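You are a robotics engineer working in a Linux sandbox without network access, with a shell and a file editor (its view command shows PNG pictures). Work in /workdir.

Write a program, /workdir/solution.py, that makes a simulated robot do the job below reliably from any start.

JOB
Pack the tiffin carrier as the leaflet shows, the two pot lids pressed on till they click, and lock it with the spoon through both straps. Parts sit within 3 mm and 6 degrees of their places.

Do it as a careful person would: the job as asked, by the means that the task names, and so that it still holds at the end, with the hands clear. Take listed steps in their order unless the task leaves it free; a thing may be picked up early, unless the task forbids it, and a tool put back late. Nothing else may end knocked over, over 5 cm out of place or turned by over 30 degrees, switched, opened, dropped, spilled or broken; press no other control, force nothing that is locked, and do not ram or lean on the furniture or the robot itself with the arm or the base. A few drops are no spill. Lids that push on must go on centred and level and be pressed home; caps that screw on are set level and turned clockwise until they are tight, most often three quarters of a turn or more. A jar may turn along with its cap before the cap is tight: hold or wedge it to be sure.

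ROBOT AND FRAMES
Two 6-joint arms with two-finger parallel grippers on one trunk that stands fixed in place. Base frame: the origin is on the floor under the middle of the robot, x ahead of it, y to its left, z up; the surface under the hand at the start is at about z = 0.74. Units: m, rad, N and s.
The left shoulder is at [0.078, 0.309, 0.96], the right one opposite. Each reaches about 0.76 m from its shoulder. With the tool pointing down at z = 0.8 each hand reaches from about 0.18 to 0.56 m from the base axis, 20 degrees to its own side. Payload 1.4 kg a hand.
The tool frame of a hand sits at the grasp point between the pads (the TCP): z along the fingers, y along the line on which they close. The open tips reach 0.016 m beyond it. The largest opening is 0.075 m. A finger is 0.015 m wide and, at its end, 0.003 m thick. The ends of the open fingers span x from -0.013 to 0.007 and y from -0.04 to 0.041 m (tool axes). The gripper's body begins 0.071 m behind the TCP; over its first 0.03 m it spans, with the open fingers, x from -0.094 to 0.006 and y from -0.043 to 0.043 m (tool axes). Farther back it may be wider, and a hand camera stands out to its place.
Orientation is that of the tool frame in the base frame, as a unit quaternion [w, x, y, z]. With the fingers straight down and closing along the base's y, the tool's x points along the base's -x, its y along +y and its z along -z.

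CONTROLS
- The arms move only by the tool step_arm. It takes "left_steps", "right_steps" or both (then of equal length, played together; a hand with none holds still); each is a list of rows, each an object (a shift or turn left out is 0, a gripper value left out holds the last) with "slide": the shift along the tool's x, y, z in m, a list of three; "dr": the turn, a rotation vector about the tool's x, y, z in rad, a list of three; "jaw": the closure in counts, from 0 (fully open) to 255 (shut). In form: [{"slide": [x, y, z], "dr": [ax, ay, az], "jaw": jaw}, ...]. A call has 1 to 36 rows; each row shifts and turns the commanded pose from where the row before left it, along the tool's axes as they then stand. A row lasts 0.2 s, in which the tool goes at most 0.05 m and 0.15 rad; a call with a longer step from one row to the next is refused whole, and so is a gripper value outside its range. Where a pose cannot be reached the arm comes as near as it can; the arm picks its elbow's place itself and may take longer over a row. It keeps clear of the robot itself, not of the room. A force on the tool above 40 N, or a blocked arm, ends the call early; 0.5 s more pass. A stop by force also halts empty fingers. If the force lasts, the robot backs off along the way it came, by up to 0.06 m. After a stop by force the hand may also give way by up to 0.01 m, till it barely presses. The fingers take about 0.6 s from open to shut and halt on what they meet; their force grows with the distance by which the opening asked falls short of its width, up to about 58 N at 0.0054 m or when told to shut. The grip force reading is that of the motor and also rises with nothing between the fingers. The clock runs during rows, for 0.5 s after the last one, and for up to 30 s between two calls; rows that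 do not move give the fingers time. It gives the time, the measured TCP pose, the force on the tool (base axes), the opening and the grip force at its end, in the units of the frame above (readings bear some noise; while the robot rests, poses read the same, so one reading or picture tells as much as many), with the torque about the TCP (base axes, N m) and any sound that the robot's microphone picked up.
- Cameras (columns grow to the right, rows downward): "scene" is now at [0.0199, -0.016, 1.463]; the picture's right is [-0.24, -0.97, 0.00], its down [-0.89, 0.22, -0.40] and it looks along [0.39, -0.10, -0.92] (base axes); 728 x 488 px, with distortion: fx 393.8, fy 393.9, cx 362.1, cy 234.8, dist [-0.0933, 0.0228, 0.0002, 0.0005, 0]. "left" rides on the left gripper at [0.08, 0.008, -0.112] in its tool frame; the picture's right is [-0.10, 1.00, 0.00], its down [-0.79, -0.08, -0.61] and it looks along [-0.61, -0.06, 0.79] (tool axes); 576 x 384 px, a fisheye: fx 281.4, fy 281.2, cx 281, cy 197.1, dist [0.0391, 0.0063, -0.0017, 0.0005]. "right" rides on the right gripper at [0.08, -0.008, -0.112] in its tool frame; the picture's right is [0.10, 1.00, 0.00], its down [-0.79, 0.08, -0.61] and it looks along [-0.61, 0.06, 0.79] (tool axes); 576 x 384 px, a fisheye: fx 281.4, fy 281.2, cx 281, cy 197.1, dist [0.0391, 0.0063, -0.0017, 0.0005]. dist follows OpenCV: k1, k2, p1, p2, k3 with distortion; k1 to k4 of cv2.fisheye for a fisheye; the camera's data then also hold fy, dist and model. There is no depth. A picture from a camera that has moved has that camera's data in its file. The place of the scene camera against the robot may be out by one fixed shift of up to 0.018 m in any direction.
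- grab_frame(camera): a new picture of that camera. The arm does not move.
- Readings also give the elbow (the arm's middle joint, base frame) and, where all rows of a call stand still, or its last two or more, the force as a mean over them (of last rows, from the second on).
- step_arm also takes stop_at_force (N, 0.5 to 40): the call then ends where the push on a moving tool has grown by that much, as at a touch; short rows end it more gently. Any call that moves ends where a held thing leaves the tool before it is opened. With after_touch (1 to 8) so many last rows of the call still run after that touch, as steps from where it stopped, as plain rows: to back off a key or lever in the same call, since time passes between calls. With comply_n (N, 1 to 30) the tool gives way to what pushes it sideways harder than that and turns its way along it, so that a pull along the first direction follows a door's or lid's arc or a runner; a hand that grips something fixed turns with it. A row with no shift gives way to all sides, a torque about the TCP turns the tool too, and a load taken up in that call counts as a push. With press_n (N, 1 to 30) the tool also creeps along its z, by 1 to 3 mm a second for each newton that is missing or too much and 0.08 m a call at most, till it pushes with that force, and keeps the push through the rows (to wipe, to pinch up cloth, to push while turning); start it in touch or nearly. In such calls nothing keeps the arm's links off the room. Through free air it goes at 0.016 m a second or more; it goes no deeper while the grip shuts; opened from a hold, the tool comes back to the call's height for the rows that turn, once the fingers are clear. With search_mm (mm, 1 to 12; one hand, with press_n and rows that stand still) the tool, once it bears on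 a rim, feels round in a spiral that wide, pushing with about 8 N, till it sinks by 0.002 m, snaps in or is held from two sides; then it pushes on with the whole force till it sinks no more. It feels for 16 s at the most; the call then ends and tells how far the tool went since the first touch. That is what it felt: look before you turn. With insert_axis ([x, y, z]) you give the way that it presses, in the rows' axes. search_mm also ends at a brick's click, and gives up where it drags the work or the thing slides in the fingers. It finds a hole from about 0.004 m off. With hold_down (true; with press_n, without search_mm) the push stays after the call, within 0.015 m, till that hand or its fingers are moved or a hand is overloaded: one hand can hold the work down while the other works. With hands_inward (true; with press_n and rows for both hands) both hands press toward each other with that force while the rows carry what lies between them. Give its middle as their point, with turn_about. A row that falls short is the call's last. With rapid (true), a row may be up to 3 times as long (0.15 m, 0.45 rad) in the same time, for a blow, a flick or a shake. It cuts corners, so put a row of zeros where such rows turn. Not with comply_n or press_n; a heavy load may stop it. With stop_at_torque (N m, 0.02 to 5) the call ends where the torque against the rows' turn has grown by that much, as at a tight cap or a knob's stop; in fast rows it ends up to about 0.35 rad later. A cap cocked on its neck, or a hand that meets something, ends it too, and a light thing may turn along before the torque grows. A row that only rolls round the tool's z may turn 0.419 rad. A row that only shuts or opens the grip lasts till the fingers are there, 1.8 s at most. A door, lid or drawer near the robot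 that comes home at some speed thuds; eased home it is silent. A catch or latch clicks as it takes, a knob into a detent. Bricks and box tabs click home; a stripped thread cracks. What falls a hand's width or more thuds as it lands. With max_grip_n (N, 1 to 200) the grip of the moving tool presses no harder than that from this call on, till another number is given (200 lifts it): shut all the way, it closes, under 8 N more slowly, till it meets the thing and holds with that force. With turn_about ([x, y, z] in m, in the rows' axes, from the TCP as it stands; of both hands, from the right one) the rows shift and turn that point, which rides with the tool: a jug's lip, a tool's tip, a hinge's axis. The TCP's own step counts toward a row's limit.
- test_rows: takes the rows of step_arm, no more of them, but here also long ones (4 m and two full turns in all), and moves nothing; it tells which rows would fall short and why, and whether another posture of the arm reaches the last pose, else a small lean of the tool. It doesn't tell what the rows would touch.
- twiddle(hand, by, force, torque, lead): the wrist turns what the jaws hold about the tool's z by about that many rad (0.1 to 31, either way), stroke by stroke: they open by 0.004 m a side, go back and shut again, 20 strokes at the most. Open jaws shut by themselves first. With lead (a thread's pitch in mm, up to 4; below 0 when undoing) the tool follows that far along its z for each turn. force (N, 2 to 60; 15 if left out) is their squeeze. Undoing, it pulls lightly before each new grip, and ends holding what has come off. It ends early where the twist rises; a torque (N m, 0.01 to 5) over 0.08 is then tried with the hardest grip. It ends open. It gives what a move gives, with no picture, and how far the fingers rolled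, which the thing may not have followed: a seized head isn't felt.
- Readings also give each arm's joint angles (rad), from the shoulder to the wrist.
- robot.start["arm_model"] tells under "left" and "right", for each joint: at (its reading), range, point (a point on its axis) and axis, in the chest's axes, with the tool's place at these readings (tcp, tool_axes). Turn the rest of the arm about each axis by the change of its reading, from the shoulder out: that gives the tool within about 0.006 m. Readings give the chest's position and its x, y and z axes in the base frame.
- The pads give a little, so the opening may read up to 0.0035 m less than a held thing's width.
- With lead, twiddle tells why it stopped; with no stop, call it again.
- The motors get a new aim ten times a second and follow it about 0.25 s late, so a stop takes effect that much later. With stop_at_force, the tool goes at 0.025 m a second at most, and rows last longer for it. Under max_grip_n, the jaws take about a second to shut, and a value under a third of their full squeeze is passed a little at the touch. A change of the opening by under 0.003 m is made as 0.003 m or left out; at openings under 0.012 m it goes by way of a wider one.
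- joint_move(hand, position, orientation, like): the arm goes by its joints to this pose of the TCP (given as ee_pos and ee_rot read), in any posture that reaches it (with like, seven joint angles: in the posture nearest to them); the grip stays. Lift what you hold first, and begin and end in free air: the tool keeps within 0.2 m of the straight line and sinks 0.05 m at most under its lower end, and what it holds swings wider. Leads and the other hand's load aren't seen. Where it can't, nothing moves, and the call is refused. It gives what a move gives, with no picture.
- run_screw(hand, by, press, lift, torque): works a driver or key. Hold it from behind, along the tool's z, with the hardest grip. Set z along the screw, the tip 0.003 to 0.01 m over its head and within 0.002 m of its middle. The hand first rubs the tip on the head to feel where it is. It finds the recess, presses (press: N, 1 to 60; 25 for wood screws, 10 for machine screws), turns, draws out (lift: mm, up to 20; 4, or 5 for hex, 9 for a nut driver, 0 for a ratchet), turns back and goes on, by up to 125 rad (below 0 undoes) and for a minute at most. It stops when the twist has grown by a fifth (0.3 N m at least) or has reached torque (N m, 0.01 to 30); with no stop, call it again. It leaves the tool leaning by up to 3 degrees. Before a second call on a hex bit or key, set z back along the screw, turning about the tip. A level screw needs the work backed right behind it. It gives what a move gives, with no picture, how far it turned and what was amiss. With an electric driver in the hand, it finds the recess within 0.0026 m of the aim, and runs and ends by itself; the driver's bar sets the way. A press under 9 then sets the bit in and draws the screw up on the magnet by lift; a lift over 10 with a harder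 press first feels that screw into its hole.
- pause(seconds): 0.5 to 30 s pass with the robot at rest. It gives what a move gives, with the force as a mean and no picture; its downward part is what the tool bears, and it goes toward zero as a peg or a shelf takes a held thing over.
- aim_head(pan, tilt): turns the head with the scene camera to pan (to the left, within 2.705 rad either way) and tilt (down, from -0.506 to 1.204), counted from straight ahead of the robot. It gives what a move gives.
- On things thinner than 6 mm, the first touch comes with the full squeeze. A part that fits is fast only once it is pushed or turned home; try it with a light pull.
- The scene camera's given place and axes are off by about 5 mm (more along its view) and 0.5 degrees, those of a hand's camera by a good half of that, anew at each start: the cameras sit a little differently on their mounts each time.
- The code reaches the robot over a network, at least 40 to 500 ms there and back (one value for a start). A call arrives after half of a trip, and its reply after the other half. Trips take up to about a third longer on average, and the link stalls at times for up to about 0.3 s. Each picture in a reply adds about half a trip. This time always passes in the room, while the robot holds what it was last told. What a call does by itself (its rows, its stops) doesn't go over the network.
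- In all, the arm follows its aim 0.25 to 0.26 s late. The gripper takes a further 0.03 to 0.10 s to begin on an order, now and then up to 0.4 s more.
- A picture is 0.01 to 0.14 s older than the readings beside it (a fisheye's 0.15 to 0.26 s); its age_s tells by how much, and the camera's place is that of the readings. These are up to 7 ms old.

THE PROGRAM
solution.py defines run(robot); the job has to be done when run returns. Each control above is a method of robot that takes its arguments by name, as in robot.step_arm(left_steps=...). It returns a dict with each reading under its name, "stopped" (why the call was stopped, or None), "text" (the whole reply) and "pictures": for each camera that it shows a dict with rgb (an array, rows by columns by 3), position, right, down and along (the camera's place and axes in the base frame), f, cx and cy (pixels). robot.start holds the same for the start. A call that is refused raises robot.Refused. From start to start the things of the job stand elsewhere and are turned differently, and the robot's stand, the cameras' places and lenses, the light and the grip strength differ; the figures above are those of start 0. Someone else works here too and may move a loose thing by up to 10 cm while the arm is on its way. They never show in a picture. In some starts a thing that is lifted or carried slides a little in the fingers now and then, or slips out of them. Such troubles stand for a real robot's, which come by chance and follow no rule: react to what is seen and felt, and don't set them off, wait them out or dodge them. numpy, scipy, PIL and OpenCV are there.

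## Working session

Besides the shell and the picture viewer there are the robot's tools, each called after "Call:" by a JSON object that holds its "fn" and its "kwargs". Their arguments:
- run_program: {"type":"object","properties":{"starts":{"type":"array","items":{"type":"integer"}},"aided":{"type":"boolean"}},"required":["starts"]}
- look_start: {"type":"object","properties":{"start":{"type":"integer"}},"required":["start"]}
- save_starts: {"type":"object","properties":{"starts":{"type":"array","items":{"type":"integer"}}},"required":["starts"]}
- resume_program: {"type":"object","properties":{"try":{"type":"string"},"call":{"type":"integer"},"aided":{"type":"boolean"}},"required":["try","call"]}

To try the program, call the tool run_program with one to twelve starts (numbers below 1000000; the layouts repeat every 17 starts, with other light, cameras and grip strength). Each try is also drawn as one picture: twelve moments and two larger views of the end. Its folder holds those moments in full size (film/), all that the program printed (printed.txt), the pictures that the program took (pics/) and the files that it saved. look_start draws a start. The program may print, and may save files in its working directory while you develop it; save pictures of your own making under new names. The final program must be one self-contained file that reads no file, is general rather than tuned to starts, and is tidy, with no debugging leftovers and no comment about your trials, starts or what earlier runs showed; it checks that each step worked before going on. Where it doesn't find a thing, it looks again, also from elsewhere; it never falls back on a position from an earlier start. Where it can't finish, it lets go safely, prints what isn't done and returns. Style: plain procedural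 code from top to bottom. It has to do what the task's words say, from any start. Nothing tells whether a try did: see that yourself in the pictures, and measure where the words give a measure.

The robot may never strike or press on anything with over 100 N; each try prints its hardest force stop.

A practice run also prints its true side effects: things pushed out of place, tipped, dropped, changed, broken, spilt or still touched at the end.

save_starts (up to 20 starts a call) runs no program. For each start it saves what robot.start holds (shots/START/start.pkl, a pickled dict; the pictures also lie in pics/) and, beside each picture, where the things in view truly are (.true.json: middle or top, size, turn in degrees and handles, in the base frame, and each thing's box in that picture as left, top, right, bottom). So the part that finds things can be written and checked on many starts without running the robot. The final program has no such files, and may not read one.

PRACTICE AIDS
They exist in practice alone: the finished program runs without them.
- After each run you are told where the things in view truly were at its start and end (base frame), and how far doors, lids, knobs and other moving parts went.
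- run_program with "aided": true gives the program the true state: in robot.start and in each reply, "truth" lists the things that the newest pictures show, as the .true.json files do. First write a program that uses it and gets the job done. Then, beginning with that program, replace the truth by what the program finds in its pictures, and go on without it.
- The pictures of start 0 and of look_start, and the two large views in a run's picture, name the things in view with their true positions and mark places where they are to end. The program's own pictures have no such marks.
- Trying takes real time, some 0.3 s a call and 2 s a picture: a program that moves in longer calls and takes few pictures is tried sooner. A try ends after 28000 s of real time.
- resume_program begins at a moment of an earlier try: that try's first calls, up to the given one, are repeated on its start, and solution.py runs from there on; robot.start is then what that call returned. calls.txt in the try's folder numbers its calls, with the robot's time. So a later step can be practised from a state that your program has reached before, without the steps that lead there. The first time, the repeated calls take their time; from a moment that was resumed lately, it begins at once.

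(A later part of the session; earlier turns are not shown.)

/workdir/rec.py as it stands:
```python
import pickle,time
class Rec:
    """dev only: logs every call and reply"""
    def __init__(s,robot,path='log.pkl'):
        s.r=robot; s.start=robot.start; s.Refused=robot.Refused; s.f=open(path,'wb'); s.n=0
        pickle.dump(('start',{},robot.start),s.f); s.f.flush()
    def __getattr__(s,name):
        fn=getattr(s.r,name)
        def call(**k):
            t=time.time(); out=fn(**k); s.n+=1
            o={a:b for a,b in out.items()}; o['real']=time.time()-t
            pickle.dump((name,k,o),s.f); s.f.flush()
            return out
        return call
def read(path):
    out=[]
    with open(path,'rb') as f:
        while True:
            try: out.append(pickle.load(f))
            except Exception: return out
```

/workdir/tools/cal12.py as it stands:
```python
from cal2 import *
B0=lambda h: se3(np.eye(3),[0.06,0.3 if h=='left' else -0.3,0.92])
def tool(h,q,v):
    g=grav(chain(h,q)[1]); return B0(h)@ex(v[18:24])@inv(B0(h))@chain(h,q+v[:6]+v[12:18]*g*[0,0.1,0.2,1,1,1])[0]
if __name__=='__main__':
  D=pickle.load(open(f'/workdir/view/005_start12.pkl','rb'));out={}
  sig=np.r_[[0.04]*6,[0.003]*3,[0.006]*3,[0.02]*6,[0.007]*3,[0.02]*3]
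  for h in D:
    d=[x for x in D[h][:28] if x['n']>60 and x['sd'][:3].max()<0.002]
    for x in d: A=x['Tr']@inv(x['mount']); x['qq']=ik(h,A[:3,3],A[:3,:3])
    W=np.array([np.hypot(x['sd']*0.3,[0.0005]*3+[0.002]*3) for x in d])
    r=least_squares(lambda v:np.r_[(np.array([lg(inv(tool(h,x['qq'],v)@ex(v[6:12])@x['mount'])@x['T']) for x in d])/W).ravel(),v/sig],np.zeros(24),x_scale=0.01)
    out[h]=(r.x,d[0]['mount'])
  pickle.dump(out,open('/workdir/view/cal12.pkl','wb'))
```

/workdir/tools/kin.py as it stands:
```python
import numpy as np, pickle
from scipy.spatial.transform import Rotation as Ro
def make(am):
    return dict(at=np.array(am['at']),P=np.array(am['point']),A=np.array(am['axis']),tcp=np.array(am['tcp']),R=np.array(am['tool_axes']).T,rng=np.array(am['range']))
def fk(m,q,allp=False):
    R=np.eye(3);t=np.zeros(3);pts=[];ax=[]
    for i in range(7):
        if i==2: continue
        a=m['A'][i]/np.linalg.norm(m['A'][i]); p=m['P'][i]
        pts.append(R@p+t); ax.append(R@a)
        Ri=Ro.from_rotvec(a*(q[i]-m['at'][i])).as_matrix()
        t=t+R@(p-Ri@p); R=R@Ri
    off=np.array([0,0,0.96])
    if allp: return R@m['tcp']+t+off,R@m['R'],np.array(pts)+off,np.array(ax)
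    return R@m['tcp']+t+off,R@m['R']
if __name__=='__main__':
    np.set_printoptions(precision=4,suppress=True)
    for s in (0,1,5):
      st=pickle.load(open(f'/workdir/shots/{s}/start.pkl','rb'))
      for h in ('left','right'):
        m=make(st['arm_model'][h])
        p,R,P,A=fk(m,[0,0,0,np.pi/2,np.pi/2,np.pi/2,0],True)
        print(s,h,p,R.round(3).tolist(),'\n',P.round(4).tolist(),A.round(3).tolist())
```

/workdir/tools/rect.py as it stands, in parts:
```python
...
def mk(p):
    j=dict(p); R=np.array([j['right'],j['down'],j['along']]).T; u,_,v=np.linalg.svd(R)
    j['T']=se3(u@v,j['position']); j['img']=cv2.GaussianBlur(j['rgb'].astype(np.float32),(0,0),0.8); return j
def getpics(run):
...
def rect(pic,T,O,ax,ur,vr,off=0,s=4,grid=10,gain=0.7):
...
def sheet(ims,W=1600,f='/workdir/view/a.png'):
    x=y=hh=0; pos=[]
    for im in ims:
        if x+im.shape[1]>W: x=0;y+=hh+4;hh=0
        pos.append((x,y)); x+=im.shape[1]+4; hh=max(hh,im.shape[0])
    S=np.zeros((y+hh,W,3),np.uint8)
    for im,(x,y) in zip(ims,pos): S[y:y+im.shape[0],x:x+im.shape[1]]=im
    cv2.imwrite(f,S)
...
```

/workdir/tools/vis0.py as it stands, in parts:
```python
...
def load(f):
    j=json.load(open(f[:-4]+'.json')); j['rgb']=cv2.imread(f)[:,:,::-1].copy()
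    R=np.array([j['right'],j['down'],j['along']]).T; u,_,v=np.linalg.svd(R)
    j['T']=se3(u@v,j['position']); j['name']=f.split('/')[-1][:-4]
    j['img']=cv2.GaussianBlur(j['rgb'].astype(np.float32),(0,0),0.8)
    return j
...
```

View /workdir/view/a.png

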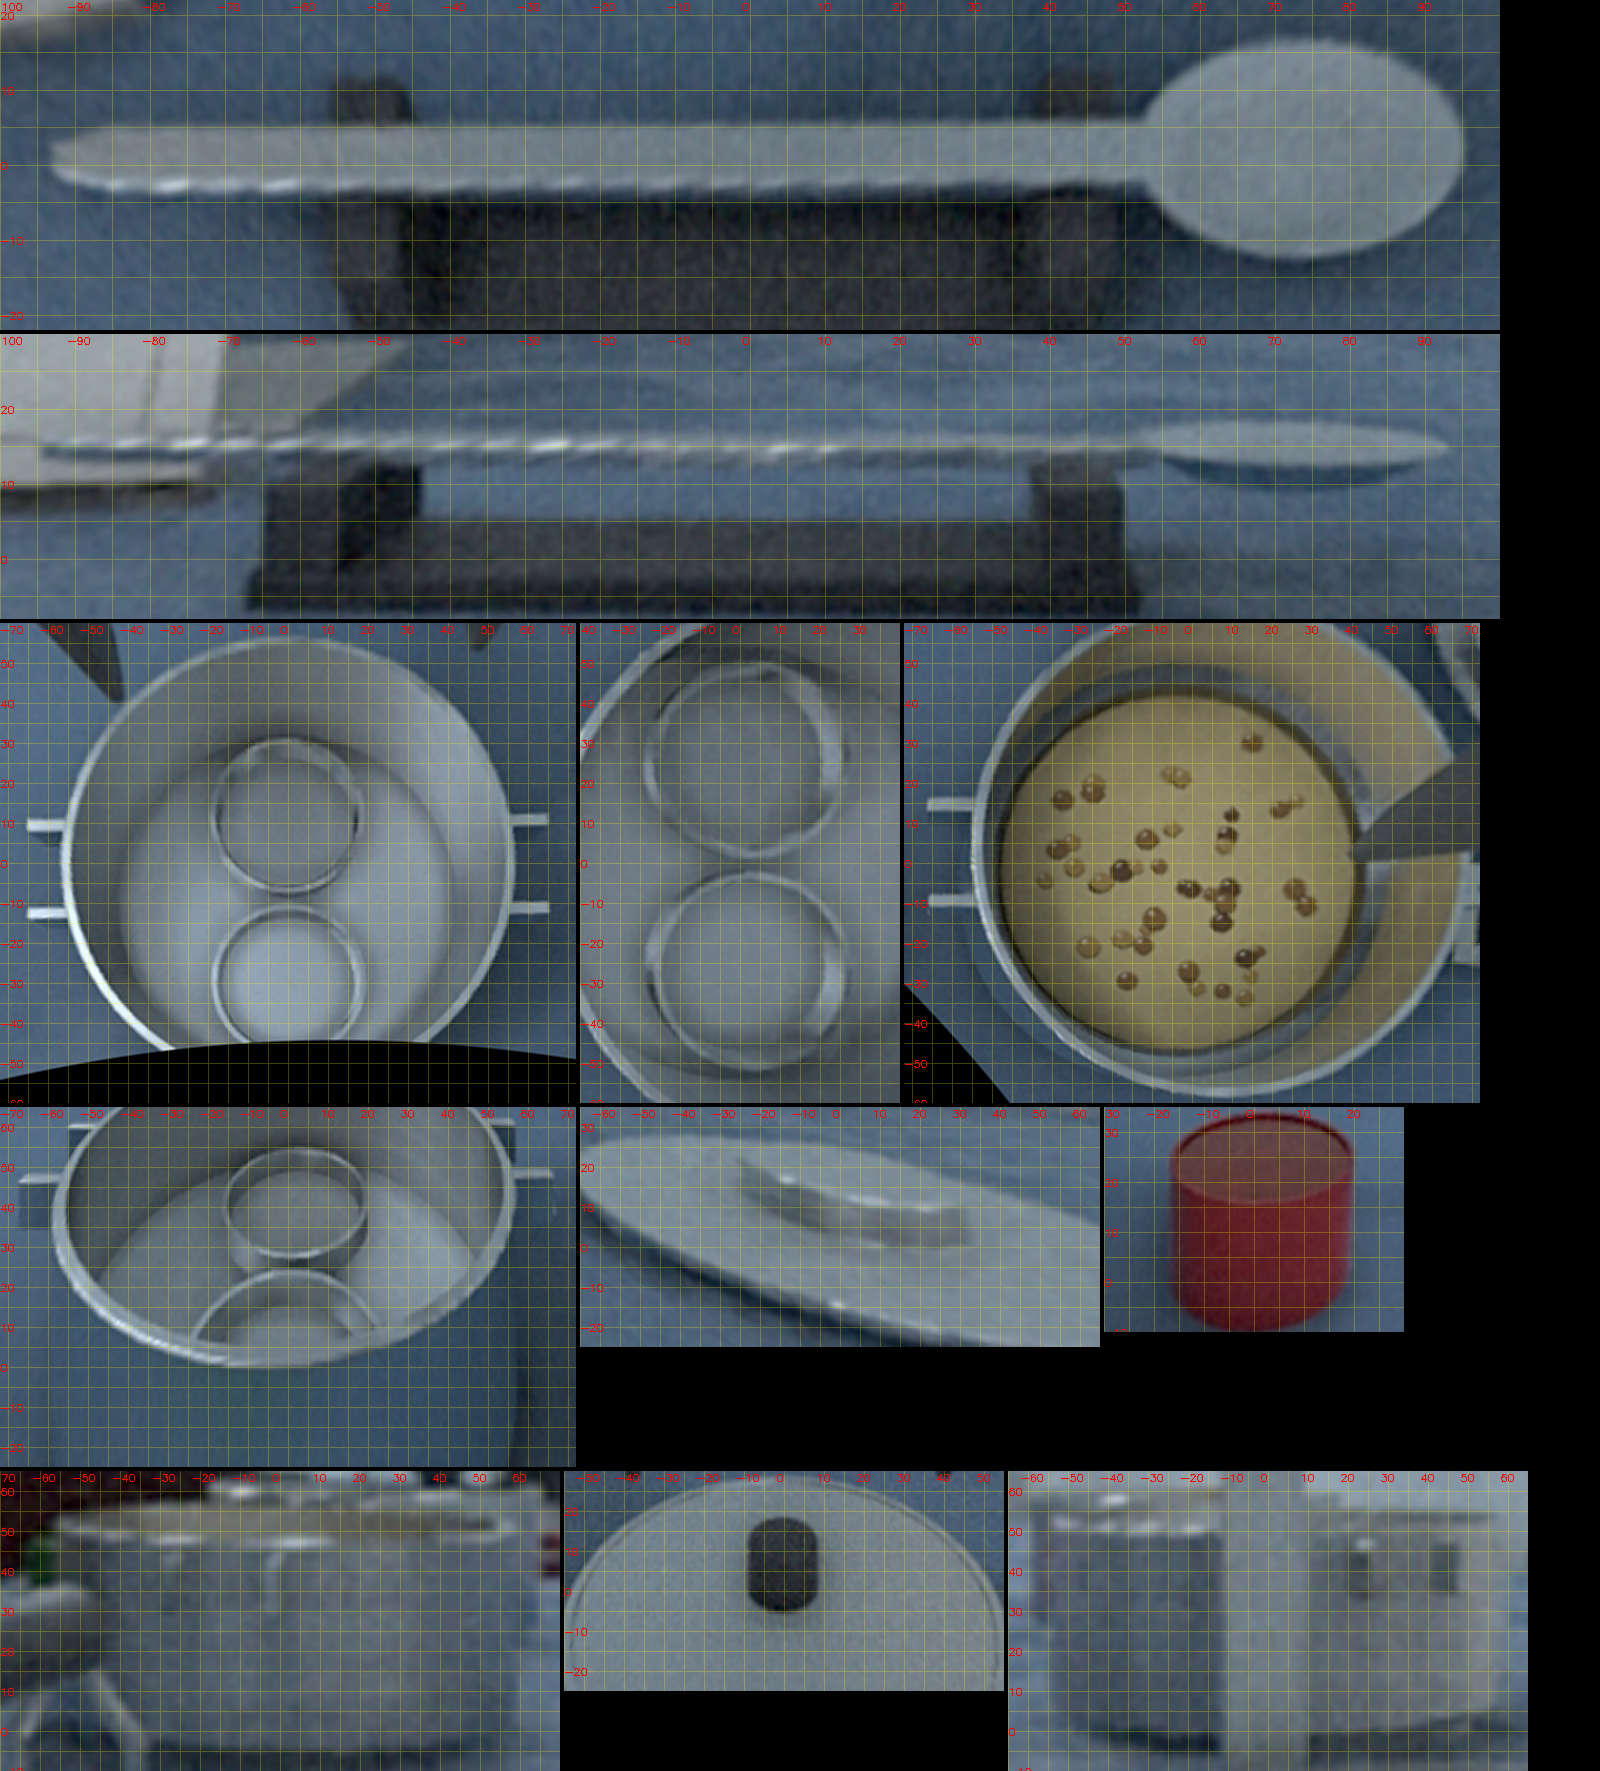

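```bash
cd /workdir
cd tools; cat > fing.py <<'E'
from rect import *
import kin
M={'left':[],'right':[]};S=[]
for s in range(17):
    st=pickle.load(open(f'/workdir/shots/{s}/start.pkl','rb'));S.append(st)
    for h in M:
        m=kin.make(st['arm_model'][h]); p,R=kin.fk(m,m['at']); M[h].append(inv(se3(R,p))@mk(st['pictures'][h])['T'])
    if s<5: print([(round(p['f'],1),p['cx'],p['cy'],p['dist'][0]) for p in st['pictures'].values()],st['left_gripper_width'])
for h in M:
    d=np.array([lg(T) for T in M[h]]); print(h,d.mean(0),d.std(0))
ims=[]
for s,h in((0,'right'),(3,'right'),(4,'left')):
    ims.append(rect(mk(S[s]['pictures'][h]),M[h][s],np.eye(4),(1,2,0),(-78,78),(-90,25),7,5,5,0.55))
P=[p for p in getpics('006_start12') if p['h']=='right']
print([p['r']['right_gripper_width'] for p in P[-6:]])
ims.append(rect(P[-6],M['right'][12],np.eye(4),(1,2,0),(-78,78),(-90,25),7,5,5,0.55))
sheet(ims,1600)
E
python fing.py
```

```text
[(393.8, 362.1, 234.8, np.float64(-0.0933)), (281.4, 281.0, 197.1, np.float64(0.0391)), (281.4, 281.0, 197.1, np.float64(0.0391))] 0.075
[(406.6, 362.1, 234.8, np.float64(-0.0933)), (281.4, 281.0, 197.1, np.float64(0.0391)), (281.4, 281.0, 197.1, np.float64(0.0391))] 0.0751
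[(431.3, 362.1, 234.8, np.float64(-0.0933)), (281.4, 281.0, 197.1, np.float64(0.0391)), (281.4, 281.0, 197.1, np.float64(0.0391))] 0.075
[(363.5, 362.1, 234.8, np.float64(-0.0933)), (281.4, 281.0, 197.1, np.float64(0.0391)), (281.4, 281.0, 197.1, np.float64(0.0391))] 0.0749
[(321.0, 362.1, 234.8, np.float64(-0.0933)), (281.4, 281.0, 197.1, np.float64(0.0391)), (281.4, 281.0, 197.1, np.float64(0.0391))] 0.0749
left [ 0.0802  0.0076 -0.1122 -0.4967 -0.5478  1.6014] [0.0006 0.0006 0.0003 0.0008 0.001  0.001 ]
right [ 0.0802 -0.0079 -0.1121 -0.5337 -0.4841  1.4151] [0.0005 0.0002 0.0004 0.0008 0.001  0.001 ]
[0.0, 0.016, 0.031, 0.046, 0.06, 0.075]
```

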